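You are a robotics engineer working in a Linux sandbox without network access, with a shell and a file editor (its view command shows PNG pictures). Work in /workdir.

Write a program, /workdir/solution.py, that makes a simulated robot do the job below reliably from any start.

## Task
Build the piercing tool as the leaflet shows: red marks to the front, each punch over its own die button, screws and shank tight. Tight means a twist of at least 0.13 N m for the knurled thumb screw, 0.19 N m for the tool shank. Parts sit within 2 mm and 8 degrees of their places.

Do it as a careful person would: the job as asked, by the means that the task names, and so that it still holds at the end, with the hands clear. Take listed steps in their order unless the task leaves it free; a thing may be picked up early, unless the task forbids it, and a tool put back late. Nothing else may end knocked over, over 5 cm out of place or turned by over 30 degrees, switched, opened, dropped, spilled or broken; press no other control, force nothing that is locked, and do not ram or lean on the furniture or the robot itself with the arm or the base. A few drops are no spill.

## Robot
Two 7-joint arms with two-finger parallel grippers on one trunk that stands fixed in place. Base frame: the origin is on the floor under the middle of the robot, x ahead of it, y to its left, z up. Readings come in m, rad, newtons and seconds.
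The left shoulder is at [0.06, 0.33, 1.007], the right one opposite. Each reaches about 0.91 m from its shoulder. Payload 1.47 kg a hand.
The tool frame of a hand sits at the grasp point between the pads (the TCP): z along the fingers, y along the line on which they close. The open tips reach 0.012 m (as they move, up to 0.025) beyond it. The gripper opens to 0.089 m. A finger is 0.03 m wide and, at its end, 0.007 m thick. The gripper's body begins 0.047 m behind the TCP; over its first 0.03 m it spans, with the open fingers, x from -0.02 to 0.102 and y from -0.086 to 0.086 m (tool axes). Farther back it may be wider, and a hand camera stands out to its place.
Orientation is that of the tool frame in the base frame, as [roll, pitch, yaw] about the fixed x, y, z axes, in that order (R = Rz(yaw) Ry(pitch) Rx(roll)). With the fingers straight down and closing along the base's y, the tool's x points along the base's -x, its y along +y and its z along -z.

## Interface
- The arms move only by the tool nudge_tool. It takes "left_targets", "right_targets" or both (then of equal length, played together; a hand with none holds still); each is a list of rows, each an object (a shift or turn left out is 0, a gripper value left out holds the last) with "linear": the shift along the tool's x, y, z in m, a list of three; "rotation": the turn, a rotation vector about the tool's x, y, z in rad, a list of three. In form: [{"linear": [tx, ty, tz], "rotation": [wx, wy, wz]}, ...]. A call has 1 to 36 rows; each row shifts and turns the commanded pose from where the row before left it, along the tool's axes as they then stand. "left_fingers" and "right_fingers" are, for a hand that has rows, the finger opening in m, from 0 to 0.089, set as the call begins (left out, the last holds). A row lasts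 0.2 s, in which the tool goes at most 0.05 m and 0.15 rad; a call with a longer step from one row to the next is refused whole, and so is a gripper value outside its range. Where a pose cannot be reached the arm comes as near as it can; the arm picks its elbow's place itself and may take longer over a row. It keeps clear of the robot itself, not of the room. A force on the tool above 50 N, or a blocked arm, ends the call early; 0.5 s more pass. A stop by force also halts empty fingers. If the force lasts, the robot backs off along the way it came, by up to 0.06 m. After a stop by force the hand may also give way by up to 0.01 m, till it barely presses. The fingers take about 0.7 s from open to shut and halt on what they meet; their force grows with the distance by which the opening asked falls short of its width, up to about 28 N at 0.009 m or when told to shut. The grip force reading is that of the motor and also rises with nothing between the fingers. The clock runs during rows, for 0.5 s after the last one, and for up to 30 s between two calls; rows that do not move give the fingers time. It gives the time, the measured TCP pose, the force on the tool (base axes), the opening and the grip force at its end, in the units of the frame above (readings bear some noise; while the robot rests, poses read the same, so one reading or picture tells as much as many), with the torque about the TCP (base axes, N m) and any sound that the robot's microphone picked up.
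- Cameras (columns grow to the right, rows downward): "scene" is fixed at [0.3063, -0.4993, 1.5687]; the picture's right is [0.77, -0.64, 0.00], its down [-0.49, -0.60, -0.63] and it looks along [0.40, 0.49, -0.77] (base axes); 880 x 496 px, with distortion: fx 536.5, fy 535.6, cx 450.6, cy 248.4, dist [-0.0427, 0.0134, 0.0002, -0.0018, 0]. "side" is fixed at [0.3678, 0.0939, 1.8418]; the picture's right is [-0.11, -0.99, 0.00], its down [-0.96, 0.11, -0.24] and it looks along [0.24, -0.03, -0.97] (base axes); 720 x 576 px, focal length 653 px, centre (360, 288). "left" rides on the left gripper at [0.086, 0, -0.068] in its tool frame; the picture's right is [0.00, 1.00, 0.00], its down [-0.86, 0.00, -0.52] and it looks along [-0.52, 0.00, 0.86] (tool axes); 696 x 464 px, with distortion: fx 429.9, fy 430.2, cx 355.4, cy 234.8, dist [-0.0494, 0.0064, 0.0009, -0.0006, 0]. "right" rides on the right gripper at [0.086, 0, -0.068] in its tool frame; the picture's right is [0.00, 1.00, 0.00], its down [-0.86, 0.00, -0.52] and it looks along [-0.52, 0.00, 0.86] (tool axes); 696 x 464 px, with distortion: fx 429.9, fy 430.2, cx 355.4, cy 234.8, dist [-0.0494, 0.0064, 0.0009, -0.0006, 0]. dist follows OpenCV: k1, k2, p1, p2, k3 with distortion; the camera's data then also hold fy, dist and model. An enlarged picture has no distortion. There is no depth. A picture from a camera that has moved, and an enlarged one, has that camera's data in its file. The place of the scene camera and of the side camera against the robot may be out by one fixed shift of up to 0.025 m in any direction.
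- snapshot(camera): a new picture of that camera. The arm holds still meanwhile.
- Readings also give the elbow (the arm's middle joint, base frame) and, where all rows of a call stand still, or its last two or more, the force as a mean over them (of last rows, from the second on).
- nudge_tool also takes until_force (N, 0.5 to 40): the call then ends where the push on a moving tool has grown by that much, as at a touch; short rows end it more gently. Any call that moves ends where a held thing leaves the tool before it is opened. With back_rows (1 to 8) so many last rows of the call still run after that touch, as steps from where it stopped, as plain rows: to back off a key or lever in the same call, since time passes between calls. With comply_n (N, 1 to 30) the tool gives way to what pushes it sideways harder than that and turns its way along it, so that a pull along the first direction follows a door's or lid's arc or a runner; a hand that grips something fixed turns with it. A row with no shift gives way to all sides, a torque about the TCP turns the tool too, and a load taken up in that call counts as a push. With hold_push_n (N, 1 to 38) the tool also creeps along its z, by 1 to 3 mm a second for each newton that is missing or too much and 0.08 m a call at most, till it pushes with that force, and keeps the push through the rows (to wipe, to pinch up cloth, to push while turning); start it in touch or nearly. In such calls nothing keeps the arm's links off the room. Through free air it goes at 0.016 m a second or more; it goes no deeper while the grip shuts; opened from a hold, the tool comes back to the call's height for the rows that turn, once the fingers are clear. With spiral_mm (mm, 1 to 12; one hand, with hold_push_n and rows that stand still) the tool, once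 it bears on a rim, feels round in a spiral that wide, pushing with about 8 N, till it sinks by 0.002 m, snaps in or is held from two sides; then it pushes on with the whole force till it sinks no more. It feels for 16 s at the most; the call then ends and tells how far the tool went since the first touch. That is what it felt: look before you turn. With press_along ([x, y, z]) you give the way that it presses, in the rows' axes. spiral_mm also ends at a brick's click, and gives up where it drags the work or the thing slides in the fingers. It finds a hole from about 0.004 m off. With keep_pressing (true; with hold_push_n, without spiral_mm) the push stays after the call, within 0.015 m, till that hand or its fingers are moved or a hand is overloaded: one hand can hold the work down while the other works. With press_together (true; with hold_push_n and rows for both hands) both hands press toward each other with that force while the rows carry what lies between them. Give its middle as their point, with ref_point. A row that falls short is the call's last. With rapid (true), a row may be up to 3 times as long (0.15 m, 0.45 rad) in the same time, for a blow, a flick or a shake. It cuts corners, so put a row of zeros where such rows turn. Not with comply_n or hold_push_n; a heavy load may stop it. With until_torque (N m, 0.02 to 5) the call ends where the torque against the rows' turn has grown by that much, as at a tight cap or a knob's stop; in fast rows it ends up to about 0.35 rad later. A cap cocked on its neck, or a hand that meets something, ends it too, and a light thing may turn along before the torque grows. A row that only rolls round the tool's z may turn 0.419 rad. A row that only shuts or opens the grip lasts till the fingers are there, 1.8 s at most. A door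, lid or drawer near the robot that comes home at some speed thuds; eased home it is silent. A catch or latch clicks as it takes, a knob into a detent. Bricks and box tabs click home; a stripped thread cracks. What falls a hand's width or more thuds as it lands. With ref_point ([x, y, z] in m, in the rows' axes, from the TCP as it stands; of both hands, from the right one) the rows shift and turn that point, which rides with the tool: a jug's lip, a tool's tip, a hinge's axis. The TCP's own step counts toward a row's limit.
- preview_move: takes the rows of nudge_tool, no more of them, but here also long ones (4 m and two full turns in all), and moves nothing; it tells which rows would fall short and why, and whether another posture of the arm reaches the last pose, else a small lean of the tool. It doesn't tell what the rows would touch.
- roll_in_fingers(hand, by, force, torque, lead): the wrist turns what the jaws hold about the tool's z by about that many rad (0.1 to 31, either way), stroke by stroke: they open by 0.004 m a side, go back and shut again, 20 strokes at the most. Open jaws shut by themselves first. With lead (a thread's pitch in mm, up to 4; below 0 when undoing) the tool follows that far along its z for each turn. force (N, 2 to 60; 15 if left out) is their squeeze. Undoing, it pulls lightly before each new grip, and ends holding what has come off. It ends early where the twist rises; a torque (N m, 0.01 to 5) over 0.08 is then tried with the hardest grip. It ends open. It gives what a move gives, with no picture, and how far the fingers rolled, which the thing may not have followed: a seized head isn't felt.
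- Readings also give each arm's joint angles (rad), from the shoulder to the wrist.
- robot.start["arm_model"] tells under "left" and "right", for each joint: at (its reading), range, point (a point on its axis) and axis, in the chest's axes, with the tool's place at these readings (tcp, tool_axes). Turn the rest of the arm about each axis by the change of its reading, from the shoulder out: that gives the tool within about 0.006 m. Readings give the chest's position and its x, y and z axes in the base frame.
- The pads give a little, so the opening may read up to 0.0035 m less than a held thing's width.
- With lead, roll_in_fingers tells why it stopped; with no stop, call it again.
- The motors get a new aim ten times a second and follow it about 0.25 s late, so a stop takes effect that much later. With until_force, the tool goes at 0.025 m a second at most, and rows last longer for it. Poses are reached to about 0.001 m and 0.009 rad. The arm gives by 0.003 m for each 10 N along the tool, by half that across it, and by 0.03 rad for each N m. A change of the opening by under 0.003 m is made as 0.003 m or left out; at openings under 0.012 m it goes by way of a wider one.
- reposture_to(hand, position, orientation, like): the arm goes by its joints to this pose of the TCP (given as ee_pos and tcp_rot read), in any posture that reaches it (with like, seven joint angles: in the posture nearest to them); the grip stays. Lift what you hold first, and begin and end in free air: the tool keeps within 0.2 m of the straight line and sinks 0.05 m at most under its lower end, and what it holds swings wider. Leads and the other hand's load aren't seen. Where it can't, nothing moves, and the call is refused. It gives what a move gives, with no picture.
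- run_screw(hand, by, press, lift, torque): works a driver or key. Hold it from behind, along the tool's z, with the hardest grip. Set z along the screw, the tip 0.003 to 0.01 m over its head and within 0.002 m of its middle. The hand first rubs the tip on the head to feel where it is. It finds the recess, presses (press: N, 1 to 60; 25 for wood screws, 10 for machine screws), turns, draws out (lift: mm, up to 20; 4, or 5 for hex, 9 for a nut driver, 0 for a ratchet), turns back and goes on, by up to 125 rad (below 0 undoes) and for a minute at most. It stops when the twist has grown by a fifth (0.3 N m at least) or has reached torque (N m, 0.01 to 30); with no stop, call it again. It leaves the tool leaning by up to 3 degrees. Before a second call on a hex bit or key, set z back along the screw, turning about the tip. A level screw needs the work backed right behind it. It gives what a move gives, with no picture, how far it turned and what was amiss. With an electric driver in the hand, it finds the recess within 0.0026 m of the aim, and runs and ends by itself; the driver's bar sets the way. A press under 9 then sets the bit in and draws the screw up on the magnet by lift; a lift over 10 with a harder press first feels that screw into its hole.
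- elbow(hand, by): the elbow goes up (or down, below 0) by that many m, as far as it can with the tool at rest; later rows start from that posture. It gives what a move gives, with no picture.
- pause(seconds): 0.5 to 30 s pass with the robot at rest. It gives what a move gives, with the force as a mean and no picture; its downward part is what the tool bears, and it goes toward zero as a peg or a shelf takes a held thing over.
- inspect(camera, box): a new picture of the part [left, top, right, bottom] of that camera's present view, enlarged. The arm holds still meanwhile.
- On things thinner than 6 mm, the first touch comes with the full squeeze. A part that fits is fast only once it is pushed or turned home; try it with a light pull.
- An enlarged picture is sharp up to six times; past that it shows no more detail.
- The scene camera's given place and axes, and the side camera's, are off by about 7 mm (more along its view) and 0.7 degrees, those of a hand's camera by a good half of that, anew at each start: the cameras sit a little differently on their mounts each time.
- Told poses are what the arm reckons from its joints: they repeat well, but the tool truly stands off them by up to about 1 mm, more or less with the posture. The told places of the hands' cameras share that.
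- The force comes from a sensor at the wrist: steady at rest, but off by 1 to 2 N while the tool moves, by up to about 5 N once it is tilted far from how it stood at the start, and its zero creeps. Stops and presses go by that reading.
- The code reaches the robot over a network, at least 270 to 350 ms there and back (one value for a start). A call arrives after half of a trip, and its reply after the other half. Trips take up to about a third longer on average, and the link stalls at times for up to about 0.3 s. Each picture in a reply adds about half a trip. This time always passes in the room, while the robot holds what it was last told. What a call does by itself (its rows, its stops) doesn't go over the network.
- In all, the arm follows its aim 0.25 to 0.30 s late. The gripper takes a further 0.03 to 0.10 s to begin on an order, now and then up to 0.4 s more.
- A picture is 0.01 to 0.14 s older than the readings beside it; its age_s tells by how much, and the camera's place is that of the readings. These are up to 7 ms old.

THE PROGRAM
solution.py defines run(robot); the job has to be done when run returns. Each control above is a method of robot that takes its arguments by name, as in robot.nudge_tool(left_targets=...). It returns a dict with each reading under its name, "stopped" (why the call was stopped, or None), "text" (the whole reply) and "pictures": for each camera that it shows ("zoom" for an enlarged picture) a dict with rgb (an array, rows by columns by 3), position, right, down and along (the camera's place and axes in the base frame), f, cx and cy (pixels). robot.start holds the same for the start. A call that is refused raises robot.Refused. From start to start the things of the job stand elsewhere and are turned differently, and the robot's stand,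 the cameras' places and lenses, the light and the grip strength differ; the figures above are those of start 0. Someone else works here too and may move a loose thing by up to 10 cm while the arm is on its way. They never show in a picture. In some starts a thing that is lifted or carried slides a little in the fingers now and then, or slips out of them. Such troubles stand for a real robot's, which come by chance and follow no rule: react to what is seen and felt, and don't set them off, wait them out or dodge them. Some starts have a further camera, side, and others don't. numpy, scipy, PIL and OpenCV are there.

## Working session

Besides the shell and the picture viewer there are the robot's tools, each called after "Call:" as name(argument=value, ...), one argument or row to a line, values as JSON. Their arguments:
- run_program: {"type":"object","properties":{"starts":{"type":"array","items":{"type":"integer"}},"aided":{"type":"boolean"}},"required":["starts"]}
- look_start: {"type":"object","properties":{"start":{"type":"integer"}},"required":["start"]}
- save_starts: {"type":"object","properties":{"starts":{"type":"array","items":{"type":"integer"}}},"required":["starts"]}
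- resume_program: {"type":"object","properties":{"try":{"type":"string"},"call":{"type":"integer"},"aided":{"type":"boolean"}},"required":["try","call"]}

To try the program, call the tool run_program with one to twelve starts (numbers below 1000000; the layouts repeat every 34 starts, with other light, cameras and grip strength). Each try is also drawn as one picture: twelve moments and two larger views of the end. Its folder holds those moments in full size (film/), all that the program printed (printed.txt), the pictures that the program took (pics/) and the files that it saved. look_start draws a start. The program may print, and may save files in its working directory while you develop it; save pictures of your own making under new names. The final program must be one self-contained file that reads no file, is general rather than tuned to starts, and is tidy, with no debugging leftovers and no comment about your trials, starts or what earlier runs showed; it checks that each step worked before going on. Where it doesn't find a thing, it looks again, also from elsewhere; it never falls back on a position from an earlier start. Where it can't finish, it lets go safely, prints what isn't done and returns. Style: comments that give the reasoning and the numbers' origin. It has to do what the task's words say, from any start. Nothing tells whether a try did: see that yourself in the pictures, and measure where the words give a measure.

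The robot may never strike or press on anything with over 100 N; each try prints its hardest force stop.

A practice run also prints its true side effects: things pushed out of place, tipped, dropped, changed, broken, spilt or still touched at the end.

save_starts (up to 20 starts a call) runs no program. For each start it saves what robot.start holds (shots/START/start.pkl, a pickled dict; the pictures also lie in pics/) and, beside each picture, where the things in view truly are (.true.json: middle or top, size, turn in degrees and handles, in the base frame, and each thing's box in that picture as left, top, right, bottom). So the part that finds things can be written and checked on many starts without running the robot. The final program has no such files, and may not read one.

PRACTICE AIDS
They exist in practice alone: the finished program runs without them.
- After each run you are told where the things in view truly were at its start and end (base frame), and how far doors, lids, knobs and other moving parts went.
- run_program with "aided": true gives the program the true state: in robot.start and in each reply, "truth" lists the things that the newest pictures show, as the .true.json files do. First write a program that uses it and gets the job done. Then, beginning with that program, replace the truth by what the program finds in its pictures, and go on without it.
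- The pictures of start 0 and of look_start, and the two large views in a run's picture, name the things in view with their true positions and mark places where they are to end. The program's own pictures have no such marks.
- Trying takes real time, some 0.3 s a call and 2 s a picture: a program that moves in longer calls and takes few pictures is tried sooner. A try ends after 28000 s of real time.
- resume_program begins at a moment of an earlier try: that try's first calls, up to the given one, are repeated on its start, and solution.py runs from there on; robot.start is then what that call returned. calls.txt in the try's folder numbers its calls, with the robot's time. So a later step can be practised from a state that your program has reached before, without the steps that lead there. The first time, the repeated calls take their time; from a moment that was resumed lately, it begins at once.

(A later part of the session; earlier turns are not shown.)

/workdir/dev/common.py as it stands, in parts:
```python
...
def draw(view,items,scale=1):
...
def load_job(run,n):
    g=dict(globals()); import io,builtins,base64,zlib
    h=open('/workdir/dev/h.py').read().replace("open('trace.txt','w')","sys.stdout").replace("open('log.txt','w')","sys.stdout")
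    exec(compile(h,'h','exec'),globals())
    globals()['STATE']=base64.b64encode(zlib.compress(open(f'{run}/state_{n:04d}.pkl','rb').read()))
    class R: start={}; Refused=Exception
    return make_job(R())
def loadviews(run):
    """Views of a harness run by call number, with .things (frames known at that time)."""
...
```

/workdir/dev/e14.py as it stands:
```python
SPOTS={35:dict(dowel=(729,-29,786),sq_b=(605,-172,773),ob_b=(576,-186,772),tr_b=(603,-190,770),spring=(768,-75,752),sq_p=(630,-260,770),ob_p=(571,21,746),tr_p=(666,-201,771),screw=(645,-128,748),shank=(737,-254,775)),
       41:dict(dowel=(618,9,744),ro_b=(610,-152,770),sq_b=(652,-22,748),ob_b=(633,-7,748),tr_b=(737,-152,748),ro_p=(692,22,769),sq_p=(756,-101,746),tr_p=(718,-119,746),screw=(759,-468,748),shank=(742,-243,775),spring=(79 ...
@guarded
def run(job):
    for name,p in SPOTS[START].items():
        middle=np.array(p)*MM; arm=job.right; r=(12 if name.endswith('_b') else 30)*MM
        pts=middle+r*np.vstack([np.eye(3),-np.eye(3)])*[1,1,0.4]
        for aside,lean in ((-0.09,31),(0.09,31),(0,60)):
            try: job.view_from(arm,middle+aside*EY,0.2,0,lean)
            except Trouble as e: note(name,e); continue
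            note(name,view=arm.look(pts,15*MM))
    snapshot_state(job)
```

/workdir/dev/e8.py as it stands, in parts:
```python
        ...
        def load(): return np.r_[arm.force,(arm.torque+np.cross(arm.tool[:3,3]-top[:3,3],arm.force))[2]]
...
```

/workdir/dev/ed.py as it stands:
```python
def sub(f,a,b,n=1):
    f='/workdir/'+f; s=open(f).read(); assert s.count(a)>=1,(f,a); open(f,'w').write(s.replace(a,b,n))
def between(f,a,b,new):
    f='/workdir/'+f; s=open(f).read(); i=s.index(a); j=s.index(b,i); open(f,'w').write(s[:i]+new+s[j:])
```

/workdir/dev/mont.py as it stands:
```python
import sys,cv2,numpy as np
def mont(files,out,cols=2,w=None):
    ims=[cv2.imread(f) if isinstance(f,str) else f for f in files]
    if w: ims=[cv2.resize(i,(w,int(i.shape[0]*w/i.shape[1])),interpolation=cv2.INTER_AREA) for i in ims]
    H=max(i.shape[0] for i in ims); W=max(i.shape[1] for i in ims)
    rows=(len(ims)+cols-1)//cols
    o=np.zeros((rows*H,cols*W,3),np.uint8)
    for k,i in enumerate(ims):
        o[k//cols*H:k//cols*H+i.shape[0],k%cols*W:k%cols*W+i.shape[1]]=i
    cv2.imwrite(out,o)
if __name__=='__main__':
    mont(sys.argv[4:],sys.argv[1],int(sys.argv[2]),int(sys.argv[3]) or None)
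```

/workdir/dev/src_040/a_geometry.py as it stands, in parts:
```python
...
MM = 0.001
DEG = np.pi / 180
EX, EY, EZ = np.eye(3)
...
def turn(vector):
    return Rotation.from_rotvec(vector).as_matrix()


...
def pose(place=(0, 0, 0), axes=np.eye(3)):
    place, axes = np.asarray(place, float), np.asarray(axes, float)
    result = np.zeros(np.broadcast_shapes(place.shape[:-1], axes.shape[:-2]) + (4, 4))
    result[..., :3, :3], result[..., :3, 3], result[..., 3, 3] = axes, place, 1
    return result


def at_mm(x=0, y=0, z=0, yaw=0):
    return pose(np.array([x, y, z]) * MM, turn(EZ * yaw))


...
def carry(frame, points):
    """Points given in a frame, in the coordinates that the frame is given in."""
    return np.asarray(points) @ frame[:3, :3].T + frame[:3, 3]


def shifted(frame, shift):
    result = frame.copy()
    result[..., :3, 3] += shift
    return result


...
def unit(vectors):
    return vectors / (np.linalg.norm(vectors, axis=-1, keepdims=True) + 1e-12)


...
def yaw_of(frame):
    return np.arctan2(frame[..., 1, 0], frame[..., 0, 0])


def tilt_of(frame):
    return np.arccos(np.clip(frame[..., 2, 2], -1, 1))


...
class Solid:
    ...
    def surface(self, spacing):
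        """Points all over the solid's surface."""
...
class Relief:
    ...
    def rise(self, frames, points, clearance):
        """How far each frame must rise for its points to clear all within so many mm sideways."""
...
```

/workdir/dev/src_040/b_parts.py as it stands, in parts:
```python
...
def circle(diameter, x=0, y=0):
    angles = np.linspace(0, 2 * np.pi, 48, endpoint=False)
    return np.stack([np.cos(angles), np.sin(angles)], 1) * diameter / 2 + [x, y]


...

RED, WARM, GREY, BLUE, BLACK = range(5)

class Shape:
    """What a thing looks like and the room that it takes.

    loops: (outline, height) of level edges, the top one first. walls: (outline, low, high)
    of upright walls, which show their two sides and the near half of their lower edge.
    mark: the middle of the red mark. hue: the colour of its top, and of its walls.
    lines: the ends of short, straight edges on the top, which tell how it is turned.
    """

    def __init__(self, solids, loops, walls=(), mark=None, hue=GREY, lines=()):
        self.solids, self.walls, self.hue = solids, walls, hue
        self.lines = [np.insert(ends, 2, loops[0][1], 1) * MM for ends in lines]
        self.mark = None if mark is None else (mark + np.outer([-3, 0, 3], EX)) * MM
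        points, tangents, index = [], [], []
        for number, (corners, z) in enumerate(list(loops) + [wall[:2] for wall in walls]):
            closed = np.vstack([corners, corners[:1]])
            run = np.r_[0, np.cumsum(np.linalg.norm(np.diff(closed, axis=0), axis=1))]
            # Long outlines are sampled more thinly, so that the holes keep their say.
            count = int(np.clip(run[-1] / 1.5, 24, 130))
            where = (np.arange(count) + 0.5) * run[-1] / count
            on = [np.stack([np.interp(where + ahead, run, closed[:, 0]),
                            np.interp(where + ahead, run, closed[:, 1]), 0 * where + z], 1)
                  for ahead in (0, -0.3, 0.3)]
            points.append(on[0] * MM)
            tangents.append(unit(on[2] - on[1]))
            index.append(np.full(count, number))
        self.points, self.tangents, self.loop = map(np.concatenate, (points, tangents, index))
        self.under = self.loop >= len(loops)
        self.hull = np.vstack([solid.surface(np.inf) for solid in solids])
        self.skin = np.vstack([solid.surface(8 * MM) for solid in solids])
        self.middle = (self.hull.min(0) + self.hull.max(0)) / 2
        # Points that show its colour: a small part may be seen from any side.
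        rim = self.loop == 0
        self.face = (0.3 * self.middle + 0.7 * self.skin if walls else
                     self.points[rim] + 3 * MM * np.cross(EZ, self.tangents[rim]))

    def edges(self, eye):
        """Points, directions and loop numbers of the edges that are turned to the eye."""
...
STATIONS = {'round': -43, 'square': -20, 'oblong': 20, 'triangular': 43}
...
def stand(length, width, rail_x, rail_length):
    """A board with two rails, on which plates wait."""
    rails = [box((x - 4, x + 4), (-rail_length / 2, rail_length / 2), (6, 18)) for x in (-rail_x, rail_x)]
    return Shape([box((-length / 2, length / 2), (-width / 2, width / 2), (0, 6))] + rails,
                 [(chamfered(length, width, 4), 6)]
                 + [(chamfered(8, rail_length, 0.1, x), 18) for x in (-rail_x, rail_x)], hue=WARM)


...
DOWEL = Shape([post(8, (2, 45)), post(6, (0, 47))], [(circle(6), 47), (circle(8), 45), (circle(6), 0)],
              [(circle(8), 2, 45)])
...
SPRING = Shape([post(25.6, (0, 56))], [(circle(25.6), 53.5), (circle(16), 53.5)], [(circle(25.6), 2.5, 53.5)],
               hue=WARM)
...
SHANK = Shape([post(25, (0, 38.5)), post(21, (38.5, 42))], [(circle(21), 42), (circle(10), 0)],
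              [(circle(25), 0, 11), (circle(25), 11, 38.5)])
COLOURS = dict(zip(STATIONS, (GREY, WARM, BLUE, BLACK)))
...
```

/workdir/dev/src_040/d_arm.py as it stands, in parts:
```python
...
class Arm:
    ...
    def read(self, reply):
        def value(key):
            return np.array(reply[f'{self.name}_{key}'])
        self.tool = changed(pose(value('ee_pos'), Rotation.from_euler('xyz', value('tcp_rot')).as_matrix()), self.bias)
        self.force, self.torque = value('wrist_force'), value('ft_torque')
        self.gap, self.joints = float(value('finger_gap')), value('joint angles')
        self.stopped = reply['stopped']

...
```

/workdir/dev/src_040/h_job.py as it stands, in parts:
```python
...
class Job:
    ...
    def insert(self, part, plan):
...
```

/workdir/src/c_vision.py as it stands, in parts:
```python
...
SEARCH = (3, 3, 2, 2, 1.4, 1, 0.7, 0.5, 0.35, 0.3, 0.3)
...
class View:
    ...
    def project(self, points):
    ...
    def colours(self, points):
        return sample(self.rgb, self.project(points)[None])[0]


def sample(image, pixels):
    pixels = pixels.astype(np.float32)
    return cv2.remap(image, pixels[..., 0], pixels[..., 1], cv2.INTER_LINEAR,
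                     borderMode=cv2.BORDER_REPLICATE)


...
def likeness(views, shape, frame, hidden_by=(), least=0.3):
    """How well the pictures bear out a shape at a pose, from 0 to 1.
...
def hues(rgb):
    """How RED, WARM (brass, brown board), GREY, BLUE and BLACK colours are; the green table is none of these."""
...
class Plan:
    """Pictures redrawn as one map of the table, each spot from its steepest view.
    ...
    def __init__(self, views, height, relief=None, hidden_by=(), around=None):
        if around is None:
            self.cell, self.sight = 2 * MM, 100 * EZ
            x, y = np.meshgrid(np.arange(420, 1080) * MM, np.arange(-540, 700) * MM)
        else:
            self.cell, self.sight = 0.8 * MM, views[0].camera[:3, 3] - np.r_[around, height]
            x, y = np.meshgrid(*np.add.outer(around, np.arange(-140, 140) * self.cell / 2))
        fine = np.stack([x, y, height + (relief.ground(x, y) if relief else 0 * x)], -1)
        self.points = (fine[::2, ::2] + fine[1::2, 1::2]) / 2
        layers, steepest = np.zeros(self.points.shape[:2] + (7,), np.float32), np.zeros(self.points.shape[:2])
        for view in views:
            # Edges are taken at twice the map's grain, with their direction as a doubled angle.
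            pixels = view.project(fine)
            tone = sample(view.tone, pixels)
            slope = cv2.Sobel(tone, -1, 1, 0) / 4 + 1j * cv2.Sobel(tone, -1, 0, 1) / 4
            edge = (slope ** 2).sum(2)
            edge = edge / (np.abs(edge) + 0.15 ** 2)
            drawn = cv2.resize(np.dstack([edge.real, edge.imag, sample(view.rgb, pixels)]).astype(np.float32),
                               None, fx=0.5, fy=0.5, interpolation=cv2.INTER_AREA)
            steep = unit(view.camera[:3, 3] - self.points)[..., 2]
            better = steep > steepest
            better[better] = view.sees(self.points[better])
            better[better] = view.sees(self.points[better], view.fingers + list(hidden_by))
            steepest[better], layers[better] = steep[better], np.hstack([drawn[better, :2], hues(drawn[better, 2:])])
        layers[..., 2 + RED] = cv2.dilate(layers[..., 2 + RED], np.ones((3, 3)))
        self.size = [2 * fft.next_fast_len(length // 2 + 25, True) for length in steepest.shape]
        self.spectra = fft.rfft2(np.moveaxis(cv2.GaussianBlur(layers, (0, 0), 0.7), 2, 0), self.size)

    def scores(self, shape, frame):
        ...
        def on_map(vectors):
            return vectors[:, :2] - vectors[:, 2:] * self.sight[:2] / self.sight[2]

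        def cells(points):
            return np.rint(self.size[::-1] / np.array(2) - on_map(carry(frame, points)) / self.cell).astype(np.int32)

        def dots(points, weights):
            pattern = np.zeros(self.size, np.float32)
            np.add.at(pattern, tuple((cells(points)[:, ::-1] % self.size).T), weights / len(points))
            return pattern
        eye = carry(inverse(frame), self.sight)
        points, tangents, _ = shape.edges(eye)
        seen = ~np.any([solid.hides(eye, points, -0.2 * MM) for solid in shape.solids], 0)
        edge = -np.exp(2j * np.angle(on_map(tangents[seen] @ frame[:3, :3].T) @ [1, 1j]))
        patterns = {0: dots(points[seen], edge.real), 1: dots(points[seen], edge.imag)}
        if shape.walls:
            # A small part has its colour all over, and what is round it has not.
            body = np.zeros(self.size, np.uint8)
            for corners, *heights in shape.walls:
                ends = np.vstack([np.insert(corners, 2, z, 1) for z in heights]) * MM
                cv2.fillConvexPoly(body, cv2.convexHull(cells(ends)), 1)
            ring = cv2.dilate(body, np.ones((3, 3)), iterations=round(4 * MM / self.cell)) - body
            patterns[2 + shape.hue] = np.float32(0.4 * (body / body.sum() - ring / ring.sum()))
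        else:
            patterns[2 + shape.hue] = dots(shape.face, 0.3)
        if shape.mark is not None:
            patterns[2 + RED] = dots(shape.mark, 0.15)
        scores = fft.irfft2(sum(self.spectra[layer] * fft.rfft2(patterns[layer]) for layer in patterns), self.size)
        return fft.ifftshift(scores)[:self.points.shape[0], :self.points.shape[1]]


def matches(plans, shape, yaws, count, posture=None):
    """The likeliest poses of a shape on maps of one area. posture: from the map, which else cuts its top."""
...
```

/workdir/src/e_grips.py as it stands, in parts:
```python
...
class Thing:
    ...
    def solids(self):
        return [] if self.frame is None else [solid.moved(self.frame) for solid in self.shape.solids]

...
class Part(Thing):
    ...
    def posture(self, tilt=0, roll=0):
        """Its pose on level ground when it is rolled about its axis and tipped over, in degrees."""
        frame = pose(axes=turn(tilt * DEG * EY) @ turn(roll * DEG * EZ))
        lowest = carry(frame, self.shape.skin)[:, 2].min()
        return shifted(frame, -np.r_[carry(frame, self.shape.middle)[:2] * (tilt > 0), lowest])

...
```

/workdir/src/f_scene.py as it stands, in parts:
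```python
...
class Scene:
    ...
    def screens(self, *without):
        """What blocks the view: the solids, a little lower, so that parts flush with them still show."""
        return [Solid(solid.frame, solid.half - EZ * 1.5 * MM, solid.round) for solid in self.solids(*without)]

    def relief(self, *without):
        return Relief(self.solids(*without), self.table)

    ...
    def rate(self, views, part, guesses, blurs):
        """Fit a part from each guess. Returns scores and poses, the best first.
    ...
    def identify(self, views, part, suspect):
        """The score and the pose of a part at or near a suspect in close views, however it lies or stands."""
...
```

View /workdir/v/t.png

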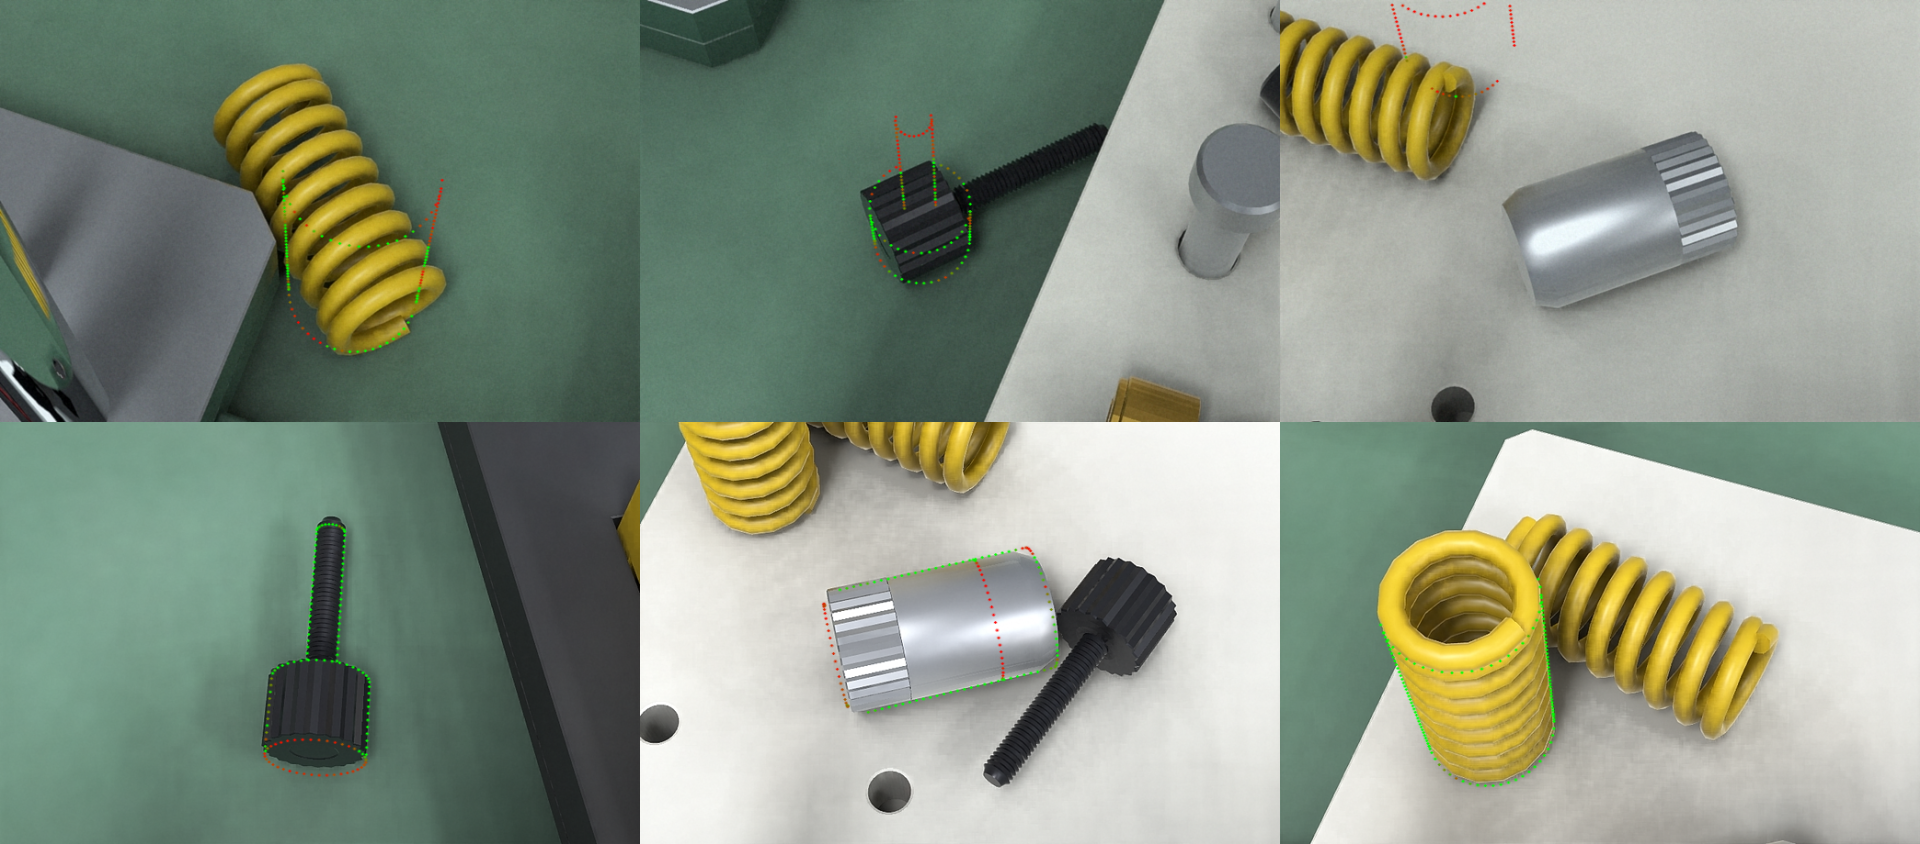

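```bash
cd /workdir; cat > dev/m39.py <<'E'
exec(open('/workdir/dev/common.py').read())
exec(open('/workdir/dev/e14.py').read().split('@guarded')[0])
NAME=dict(dowel='left dowel pin',spring='left die spring',screw='left thumb screw',shank='tool shank')
ims=[]
for start in (35,41):
    run0='runs/038_start%d'%start; run=glob.glob('runs/0[34][90]_start%d'%start)[0]
    n=sorted(glob.glob(run0+'/state_*.pkl'))[-1][-8:-4]; job=load_job(run0,int(n)); sc=job.scene
    V=loadviews(run0); wide=[V[k] for k in sorted(V)[-6:]]; Z=loadviews(run); zs=sorted(Z)
    for i,(key,p) in enumerate(SPOTS[start].items()):
        if key not in sys.argv[1:]: continue
        part=sc.things[NAME[key]]; p=np.array(p)*MM; zooms=[Z[k] for k in zs[3*i:3*i+3]]
        gs=[]
        for yaw in range(0,360,10):
            f=at_mm(yaw=yaw*DEG)@part.posture(90); f=shifted(f,p-carry(f,part.shape.middle)); f=shifted(f,EZ*sc.relief(part).rise(f,part.shape.skin,0)); gs.append(f)
        R=sc.rate(zooms,part,gs,SEARCH)
        print(start,key,[(round(s,2),int(yaw_of(f@pose(axes=turn(-EY*np.pi/2)))/DEG)) for s,f in R[:8]],carry(R[0][1],part.shape.middle))
        f=R[0][1]
        w=min((wide[0],wide[2]),key=lambda v:np.linalg.norm(v.project(p)-[348,200]))
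        print(' wide',sc.rate([w],part,[f],SEARCH)[0][0],likeness([w],part.shape,f,sc.screens(part)))
        for k,z in enumerate(zooms):
            cv2.imwrite('v/y%d.png'%len(ims),draw(z,[(part.shape,f,sc.screens(part))])); ims.append('v/y%d.png'%len(ims))
        im=draw(w,[(part.shape,f,sc.screens(part))],4); c=(w.project(p)*4).astype(int); im=cv2.getRectSubPix(im,(696,464),(float(c[0]),float(c[1])))
        cv2.imwrite('v/y%d.png'%len(ims),im); ims.append('v/y%d.png'%len(ims))
os.system('python3 dev/mont.py v/t.png 4 480 '+' '.join(ims))
E
OMP_NUM_THREADS=1 python3 dev/m39.py shank spring
```

```text
35 spring [(np.float64(0.38), -119), (np.float64(0.37), -130), (np.float64(0.37), 61), (np.float64(0.37), 49), (np.float64(0.35), -110), (np.float64(0.33), 69), (np.float64(0.33), -138), (np.float64(0.33), 75)] [ 0.77 -0.07  0.77]
 wide 0.5339760881948098 0.3916418336186062
35 shank [(np.float64(0.67), 117), (np.float64(0.43), 108), (np.float64(0.43), 126), (np.float64(0.4), 129), (np.float64(0.38), -55), (np.float64(0.33), -51), (np.float64(0.31), 77), (np.float64(0.3), 72)] [ 0.73 -0.26  0.77]
 wide 0.49363616479768674 0.4638054746070958
41 shank [(np.float64(0.79), -69), (np.float64(0.79), -69), (np.float64(0.77), -69), (np.float64(0.47), 111), (np.float64(0.44), 110), (np.float64(0.43), 109), (np.float64(0.35), -86), (np.float64(0.35), -96)] [ 0.74 -0.24  0.78]
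 wide 0.6182213263753008 0.6036143155500947
41 spring [(np.float64(0.44), 78), (np.float64(0.44), -101), (np.float64(0.43), 85), (np.float64(0.43), -107), (np.float64(0.43), 72), (np.float64(0.42), -94), (np.float64(0.4), -117), (np.float64(0.39), 62)] [ 0.8  -0.21  0.78]
 wide 0.6236825157325063 0.6174532724781805
```

View /workdir/v/t.png

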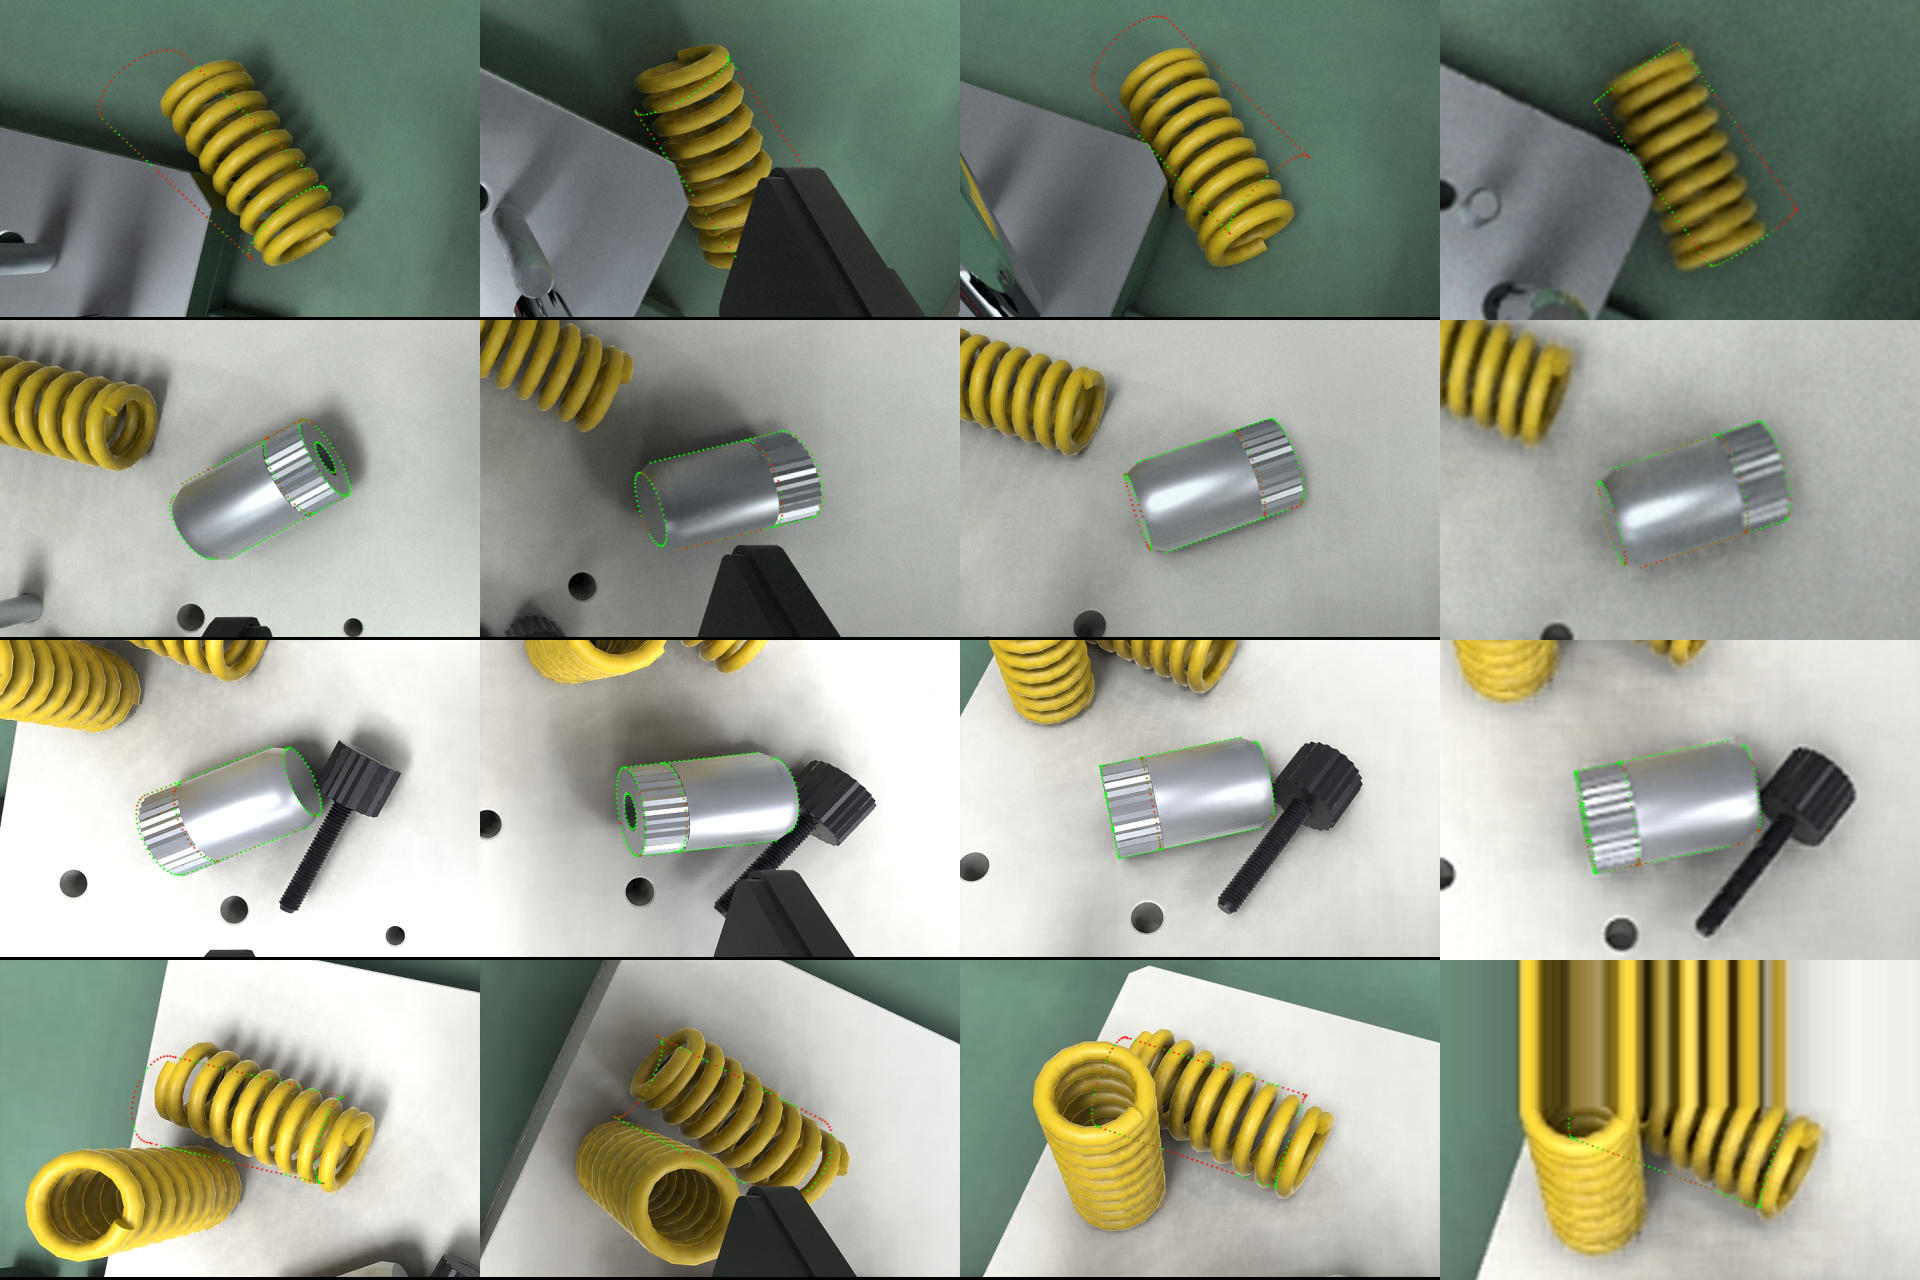

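```bash
cd /workdir; cat > dev/m40.py <<'E'
exec(open('/workdir/dev/common.py').read())
exec(open('/workdir/dev/e14.py').read().split('@guarded')[0])
NAME=dict(dowel='left dowel pin',spring='left die spring',screw='left thumb screw',shank='tool shank')
for k,kk in zip(('ro','sq','ob','tr'),STATIONS): NAME[k+'_b']=kk+' die button'; NAME[k+'_p']=kk+' punch'
start=int(sys.argv[1]); out={}; ims=[]
run0='runs/038_start%d'%start; run=glob.glob('runs/0[34][90]_start%d'%start)[0]
n=sorted(glob.glob(run0+'/state_*.pkl'))[-1][-8:-4]; job=load_job(run0,int(n)); sc=job.scene
Z=loadviews(run); zs=sorted(Z)
for i,(key,p) in enumerate(SPOTS[start].items()):
    part=sc.things[NAME[key]]; p=np.array(p)*MM; zooms=[Z[k] for k in zs[3*i:3*i+3]]
    def at(tilt,yaw,p):
        f=at_mm(yaw=yaw*DEG)@part.posture(tilt); return shifted(f,p-carry(f,part.shape.middle))
    if key=='spring':
        best=None
        for yaw,dx,dy in product(range(0,180,5),range(-9,10,2),range(-9,10,2)):
            f=at(90,yaw,p+[dx*MM,dy*MM,0]); pts=carry(f,part.shape.skin)
            s=sum(hues(z.colours(pts))[:,WARM].mean() for z in zooms)
            if best is None or s>best[0]: best=(s,f)
        s,f=best
    elif key in('shank','screw'):
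        gs=[at(90,yaw,p+[dx*MM,dy*MM,0]) for yaw in range(0,360,10) for dx,dy in ((0,0),(5,0),(-5,0),(0,5),(0,-5))]
        s,f=sc.rate(zooms,part,gs,SEARCH)[0]
    else: s,f=sc.identify(zooms,part,at(90,0,p))
    out[key]=f; print(start,key,round(s,2),np.round((carry(f,part.shape.middle)-p)*1e3,1),round(tilt_of(f)/DEG))
    cv2.imwrite('v/z%d_%d.png'%(start,i),draw(zooms[0],[(part.shape,f,sc.screens(part))])); ims.append('v/z%d_%d.png'%(start,i))
pickle.dump(out,open('dev/true%d.pkl'%start,'wb'))
E
export OMP_NUM_THREADS=1; python3 dev/m40.py 35 & python3 dev/m40.py 41; wait;  python3 dev/mont.py v/t.png 6 320 v/z35_?.png v/z41_?.png v/z41_10.png
```

```text
35 dowel -0.04 [25.2 -3.   0.3] 90
35 sq_b 0.77 [-0.  -0.7 -1.2] 91
35 ob_b 0.77 [ 0.9 -1.2 -1.6] 90
35 tr_b 0.81 [ 0.9 -0.4 -1.6] 179
35 spring 2.14 [-1. -1.  0.] 90
35 sq_p 0.74 [ 1.5 -1.4 -1.9] 85
35 ob_p 0.8 [ 1.5 -1.7 -2.2] 84
35 tr_p 0.76 [ 1.2 -0.9 -1.8] 88
35 screw 0.51 [ 1.2 -0.5 -0.9] 90
35 shank 0.68 [-3.4 -3.2 -0.5] 90
41 dowel 0.61 [ 1.   1.2 -1. ] 90
41 ro_b 0.79 [-0.4 -0.1 -1. ] 1
41 sq_b 0.87 [ 0.4  0.6 -1.9] 90
41 ob_b 0.83 [ 0.7  0.4 -0.2] 90
41 tr_b 0.83 [-0.   0.8 -0.2] 91
41 ro_p 0.59 [ 1.3 -0.3 -1.7] 85
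41 sq_p 0.8 [ 0.4  0.1 -1.3] 85
41 tr_p 0.72 [ 0.9  0.3 -1.8] 84
41 screw 0.75 [-1.   0.5 -0.6] 89
41 shank 0.79 [-1.8  3.1  0.2] 90
41 spring 2.48 [-9.  7.  0.] 90
```

View /workdir/v/t.png

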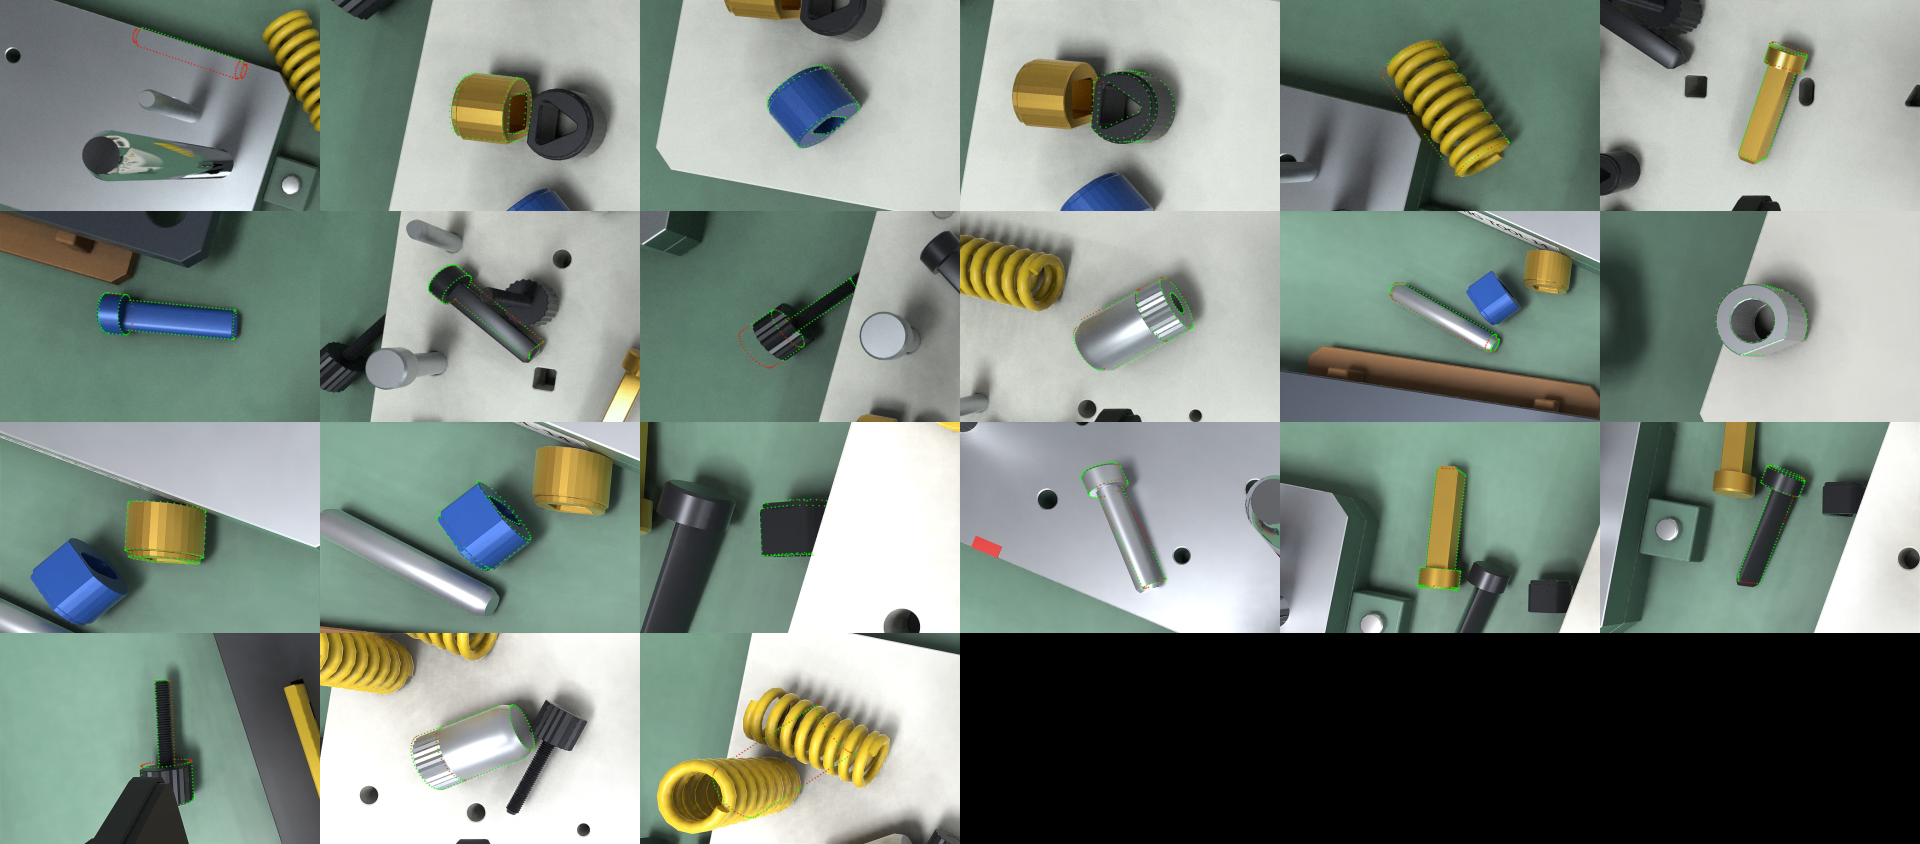

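```bash
cd /workdir; cat > dev/m41.py <<'E'
exec(open('/workdir/dev/common.py').read())
exec(open('/workdir/dev/e14.py').read().split('@guarded')[0])
NAME=dict(dowel='left dowel pin',spring='left die spring',screw='left thumb screw',shank='tool shank')
for k,kk in zip(('ro','sq','ob','tr'),STATIONS): NAME[k+'_b']=kk+' die button'; NAME[k+'_p']=kk+' punch'
def cases(start):
    run0='runs/038_start%d'%start; run=glob.glob('runs/0[34][90]_start%d'%start)[0]
    n=sorted(glob.glob(run0+'/state_*.pkl'))[-1][-8:-4]; job=load_job(run0,int(n)); sc=job.scene
    V=loadviews(run0); wide=[V[k] for k in sorted(V)[-6:]]; Z=loadviews(run); zs=sorted(Z); TR=pickle.load(open('dev/true%d.pkl'%start,'rb'))
    for i,(key,p) in enumerate(SPOTS[start].items()):
        part=sc.things[NAME[key]]; p=np.array(p)*MM; f=TR[key]
        if (start,key)==(35,'dowel'): continue
        if (start,key)==(35,'screw'): f=f@at_mm(z=-8)
        if (start,key)==(41,'spring'):
            f=at_mm(yaw=80*DEG)@part.posture(90); f=shifted(f,p+[1*MM,-4*MM,0]-carry(f,part.shape.middle))
            sc.things['right die spring'].frame=pose(np.array([775,-196,764])*MM)
        if len(sys.argv)>2 and not any(a in key for a in sys.argv[2:]): continue
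        yield key,sc,part,f,min((wide[0],wide[2]),key=lambda v:np.linalg.norm(v.project(p)-[348,200])),[Z[k] for k in zs[3*i:3*i+3]]
def miss(part,f,g):
    a=np.arccos(np.clip(f[:3,2]@g[:3,2],-1,1))/DEG
    if part.shape in(SPRING,DOWEL): a=min(a,180-a)
    return np.linalg.norm(carry(f,part.shape.middle)-carry(g,part.shape.middle))*1e3,a
E
cat > dev/m42.py <<'E'
exec(open('/workdir/dev/m41.py').read())
for key,sc,part,f,w,zooms in cases(int(sys.argv[1])):
    tilt=round(tilt_of(f)/DEG/90)*90; tilt=part.lies if tilt==90 else tilt
    posture=part.posture(tilt,90 if key=='tr_p' else 0); heights=carry(posture,part.shape.solids[0].surface(np.inf))[:,2]; level=heights.mean() if tilt%180 else heights.max()
    relief=sc.relief(part); wp=Plan([w],level,relief,sc.solids(part))
    ground=carry(f,part.shape.skin)[:,2].min(); mid=carry(f,part.shape.middle)
    lp=[Plan([v],ground+8*MM,None,sc.screens(part),mid[:2]) for v in zooms]; row=[]
    for MIX,GW in ((0,1),(0,0),(0.4,0),(0.4,0.4),(0.8,0)):
        a=matches([wp],part.shape,np.arange(0,360,7.5),40,shifted(posture,-EZ*level))
        r1=next((i for i,g in enumerate(a) if miss(part,f,g)[0]<10),99)
        a=matches(lp,part.shape,np.arange(0,360,6),12,shifted(posture,-EZ*8*MM))
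        r2=next((i for i,g in enumerate(a) if miss(part,f,g)[0]<4.5 and miss(part,f,g)[1]<12),99)
        row.append('%2d/%2d'%(r1,r2))
    print('%-7s'%key,'  '.join(row),flush=True)
E
cp src/c_vision.py /tmp/c_vision.bak
python3 - <<'E'
exec(open('/workdir/dev/ed.py').read())
f='src/c_vision.py'
sub(f,"+ (7,), np.float32)","+ (8,), np.float32)")
sub(f,"np.dstack([edge.real, edge.imag, sample(view.rgb, pixels)])","np.dstack([edge.real, edge.imag, np.abs(edge), sample(view.rgb, pixels)])")
sub(f,"np.hstack([drawn[better, :2], hues(drawn[better, 2:])])","np.hstack([drawn[better, :2], hues(drawn[better, 3:]), drawn[better, 2:3]])")
sub(f,"np.float32(0.4 * (body / body.sum() - ring / ring.sum()))","np.float32(0.4 * (GW if shape.hue == GREY else 1) * (body / body.sum() - ring / ring.sum()))\n            patterns[7] = dots(points[seen], MIX)")
E
export OMP_NUM_THREADS=1; python3 dev/m42.py 35 > /tmp/a35.txt 2>&1 & python3 dev/m42.py 41; wait; cat /tmp/a35.txt
```

```text
dowel    2/ 0   5/ 0   5/ 0   2/ 0   8/ 0
ro_b     4/ 0   0/ 0   0/ 0   0/ 0   0/ 0
sq_b     6/ 0   6/ 0  17/ 0  17/ 0  21/ 0
ob_b     0/ 0   0/ 0   0/ 0   0/ 0   0/ 0
tr_b     1/ 1   1/ 1   1/ 1   1/ 1   2/ 0
ro_p     9/ 0   1/ 0   1/ 0   2/ 0   1/ 0
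sq_p     0/ 0   0/ 0   0/ 0   0/ 0   0/ 0
tr_p     0/ 0   0/ 0   0/ 0   0/ 0   0/ 0
screw    0/ 0   0/ 0   1/ 0   1/ 0   1/ 0
shank   99/99  99/ 0  99/ 0  99/ 0  99/ 0
spring   2/11   2/11   3/10   3/10  21/ 9
sq_b     2/ 0   2/ 0   4/ 0   4/ 0   7/ 0
ob_b     4/ 0   4/ 0   3/ 0   3/ 0   2/ 0
tr_b    12/ 0  12/ 0   2/ 0   2/ 0   0/ 0
spring   3/ 0   3/ 0   2/ 0   2/ 0   2/ 0
sq_p     0/ 0   0/ 0   0/ 0   0/ 0   0/ 0
ob_p     0/ 0   0/ 0   0/ 0   0/ 0   0/ 0
tr_p     0/ 0   0/ 0   0/ 0   0/ 0   0/ 0
screw    1/ 0   1/ 0   1/ 0   1/ 0   1/ 0
shank   99/99  99/ 6  99/ 5  99/ 3  99/ 4
```

```bash
cd /workdir; cp /tmp/c_vision.bak src/c_vision.py; python3 - <<'E'
exec(open('/workdir/dev/ed.py').read())
f='src/c_vision.py'
sub(f,"edge = edge / (np.abs(edge) + 0.15 ** 2)","edge = GAIN * edge / (cv2.dilate(np.abs(edge), np.ones((NB, NB))) + TH ** 2)")
sub(f,"np.float32(0.4 * (body / body.sum() - ring / ring.sum()))","np.float32(0.4 * (shape.hue != GREY) * (body / body.sum() - ring / ring.sum()))")
s=open('/workdir/dev/m42.py').read()
s=s.replace("relief=sc.relief(part); wp=Plan([w],level,relief,sc.solids(part))","relief=sc.relief(part)")
s=s.replace("lp=[Plan([v],ground+8*MM,None,sc.screens(part),mid[:2]) for v in zooms]; row=[]","row=[]")
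s=s.replace("for MIX,GW in ((0,1),(0,0),(0.4,0),(0.4,0.4),(0.8,0)):","for NB,TH,GAIN in ((1,0.15,1),(1,0.07,1),(3,0.15,1.3),(3,0.08,1.3),(5,0.1,1.6),(5,0.05,1.6)):\n        wp=Plan([w],level,relief,sc.solids(part)); lp=[Plan([v],ground+8*MM,None,sc.screens(part),mid[:2]) for v in zooms]")
open('/workdir/dev/m42.py','w').write(s)
E
export OMP_NUM_THREADS=1; python3 dev/m42.py 35 > /tmp/a35.txt 2>&1 & python3 dev/m42.py 41; wait; cat /tmp/a35.txt
```

```text
dowel    5/ 0   4/ 0   0/ 0   0/ 0   0/ 0   4/ 0
ro_b     0/ 0   6/ 0  16/ 0  20/ 0  24/ 0  25/ 0
sq_b     6/ 0   6/ 0   5/ 0   4/ 0   3/ 0   3/ 0
ob_b     0/ 0   0/ 0   0/ 0   0/ 0   1/ 0   2/ 0
tr_b     1/ 1   1/ 1   1/ 1   1/ 1   1/ 1   2/ 1
ro_p     1/ 0   3/ 0   1/ 0   1/ 0   2/ 0   4/ 0
sq_p     0/ 0   0/ 0   0/ 0   0/ 0   0/ 0   0/ 0
tr_p     0/ 0   0/ 0   0/ 0   0/ 0   0/ 0   0/ 0
screw    0/ 0   0/ 0   0/ 0   0/ 0   0/ 0   0/ 0
shank   99/ 0  99/ 0  99/ 0  99/ 0  99/ 0  99/ 0
spring   2/11   2/10   2/10   3/ 9   4/11   4/11
sq_b     2/ 0   2/ 0   2/ 0   2/ 0   6/ 0   6/ 0
ob_b     4/ 0   5/ 0   6/ 0   7/ 0   5/ 0   5/ 0
tr_b    12/ 0   7/ 0   1/ 0   1/ 0   7/ 0   6/ 0
spring   3/ 0   2/ 0   2/ 0   2/ 0   2/ 0   2/ 0
sq_p     0/ 0   0/ 0   0/ 0   0/ 0   0/ 0   0/ 0
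ob_p     0/ 0   0/ 0   0/ 0   0/ 0   0/ 0   0/ 0
tr_p     0/ 0   0/ 0   0/ 0   0/ 0   0/ 0   0/ 0
screw    1/ 0   1/ 0   1/ 0   1/ 0   1/ 0   1/ 0
shank   99/ 6  99/ 4  99/ 5  99/ 2  99/ 2  10/ 2
```

```bash
cd /workdir; python3 - <<'E'
exec(open('/workdir/dev/ed.py').read())
f='src/c_vision.py'
sub(f,"""        points, tangents, _ = shape.edges(eye)
        seen = ~np.any""","""        points, tangents = map(np.vstack, zip(shape.edges(eye)[:2], *shape.grain))
        seen = ~np.any""")
sub(f,"""        edge = -np.exp(2j * np.angle(on_map(tangents[seen] @ frame[:3, :3].T) @ [1, 1j]))
""","""        ways = on_map(tangents[seen] @ frame[:3, :3].T) @ [1, 1j]
        edge = -np.exp(2j * np.angle(ways)) * np.abs(ways) / np.abs(ways).mean()
""")
f='src/b_parts.py'
sub(f,"RED, WARM, GREY, BLUE, BLACK = range(5)",'''def ribbed(diameter, heights, upright):
    """Points and directions of the ribs on a round wall: a knurl's upright ones, or a spring's coils."""
    points = np.vstack([np.insert(circle(diameter)[::2], 2, z, 1) for z in heights]) * MM
    return points, np.tile(EZ, (len(points), 1)) if upright else unit(np.cross(EZ, points))


RED, WARM, GREY, BLUE, BLACK = range(5)''')
sub(f,"""    lines: the ends of short, straight edges on the top, which tell how it is turned.
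""","""    lines: the ends of short, straight edges on the top, which tell how it is turned.
    grain: ribs, whose direction is known but not their place.
""")
sub(f,"hue=GREY, lines=()):\n        self.solids, self.walls, self.hue = solids, walls, hue","hue=GREY, lines=(), grain=()):\n        self.solids, self.walls, self.hue, self.grain = solids, walls, hue, grain")
sub(f,"""               hue=WARM)
# Its lower""","""               hue=WARM, grain=[ribbed(25.6, range(5, 55, 5), False)])
# Its lower""")
sub(f,"[(circle(25), 0, 11), (circle(25), 11, 38.5)])","[(circle(25), 0, 11), (circle(25), 11, 38.5)], grain=[ribbed(25, range(2, 11, 2), True)])")
E
export OMP_NUM_THREADS=1; python3 dev/m42.py 35 > /tmp/a35.txt 2>&1 & python3 dev/m42.py 41; wait; cat /tmp/a35.txt
```

```text
dowel    2/ 0   2/ 0   0/ 0   0/ 0   0/ 0   2/ 0
ro_b     0/ 0   6/ 0  16/ 0  20/ 0  24/ 0  25/ 0
sq_b    19/ 0  18/ 0   8/ 0   9/ 0  12/ 0  12/ 0
ob_b     0/ 0   0/ 0   0/ 0   1/ 0   2/ 0   2/ 0
tr_b     0/ 1   0/ 0   0/ 1   0/ 1   0/ 1   1/ 2
ro_p     1/ 0   1/ 0   0/ 0   1/ 0   0/ 0   1/ 0
sq_p     0/ 0   0/ 0   0/ 0   0/ 0   0/ 0   0/ 0
tr_p     0/ 0   0/ 0   0/ 0   0/ 0   0/ 0   0/ 0
screw    1/ 0   0/ 0   1/ 0   0/ 0   1/ 0   1/ 0
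shank   19/ 0   2/ 0  15/ 0   7/ 0   6/ 0   6/ 0
spring   0/ 8   0/ 8   0/ 7   0/ 7   0/ 8   0/ 8
sq_b     6/ 0   7/ 0   5/ 0   4/ 0  16/ 0  20/ 0
ob_b     4/ 0   4/ 0   6/ 0   7/ 0   6/ 0   6/ 0
tr_b    12/ 0   7/ 0   1/ 0   1/ 0   7/ 0   6/ 0
spring   2/ 0   2/ 0   2/ 0   2/ 0   2/ 0   2/ 0
sq_p     0/ 0   0/ 0   0/ 0   0/ 0   0/ 0   0/ 0
ob_p     0/ 0   0/ 0   0/ 0   0/ 0   0/ 0   0/ 0
tr_p     0/ 0   0/ 0   0/ 0   0/ 0   0/ 0   0/ 0
screw    0/ 0   0/ 0   1/ 0   1/ 0   1/ 0   1/ 0
shank   34/ 0  11/ 0  20/ 0   4/ 0  15/ 0   3/ 0
```

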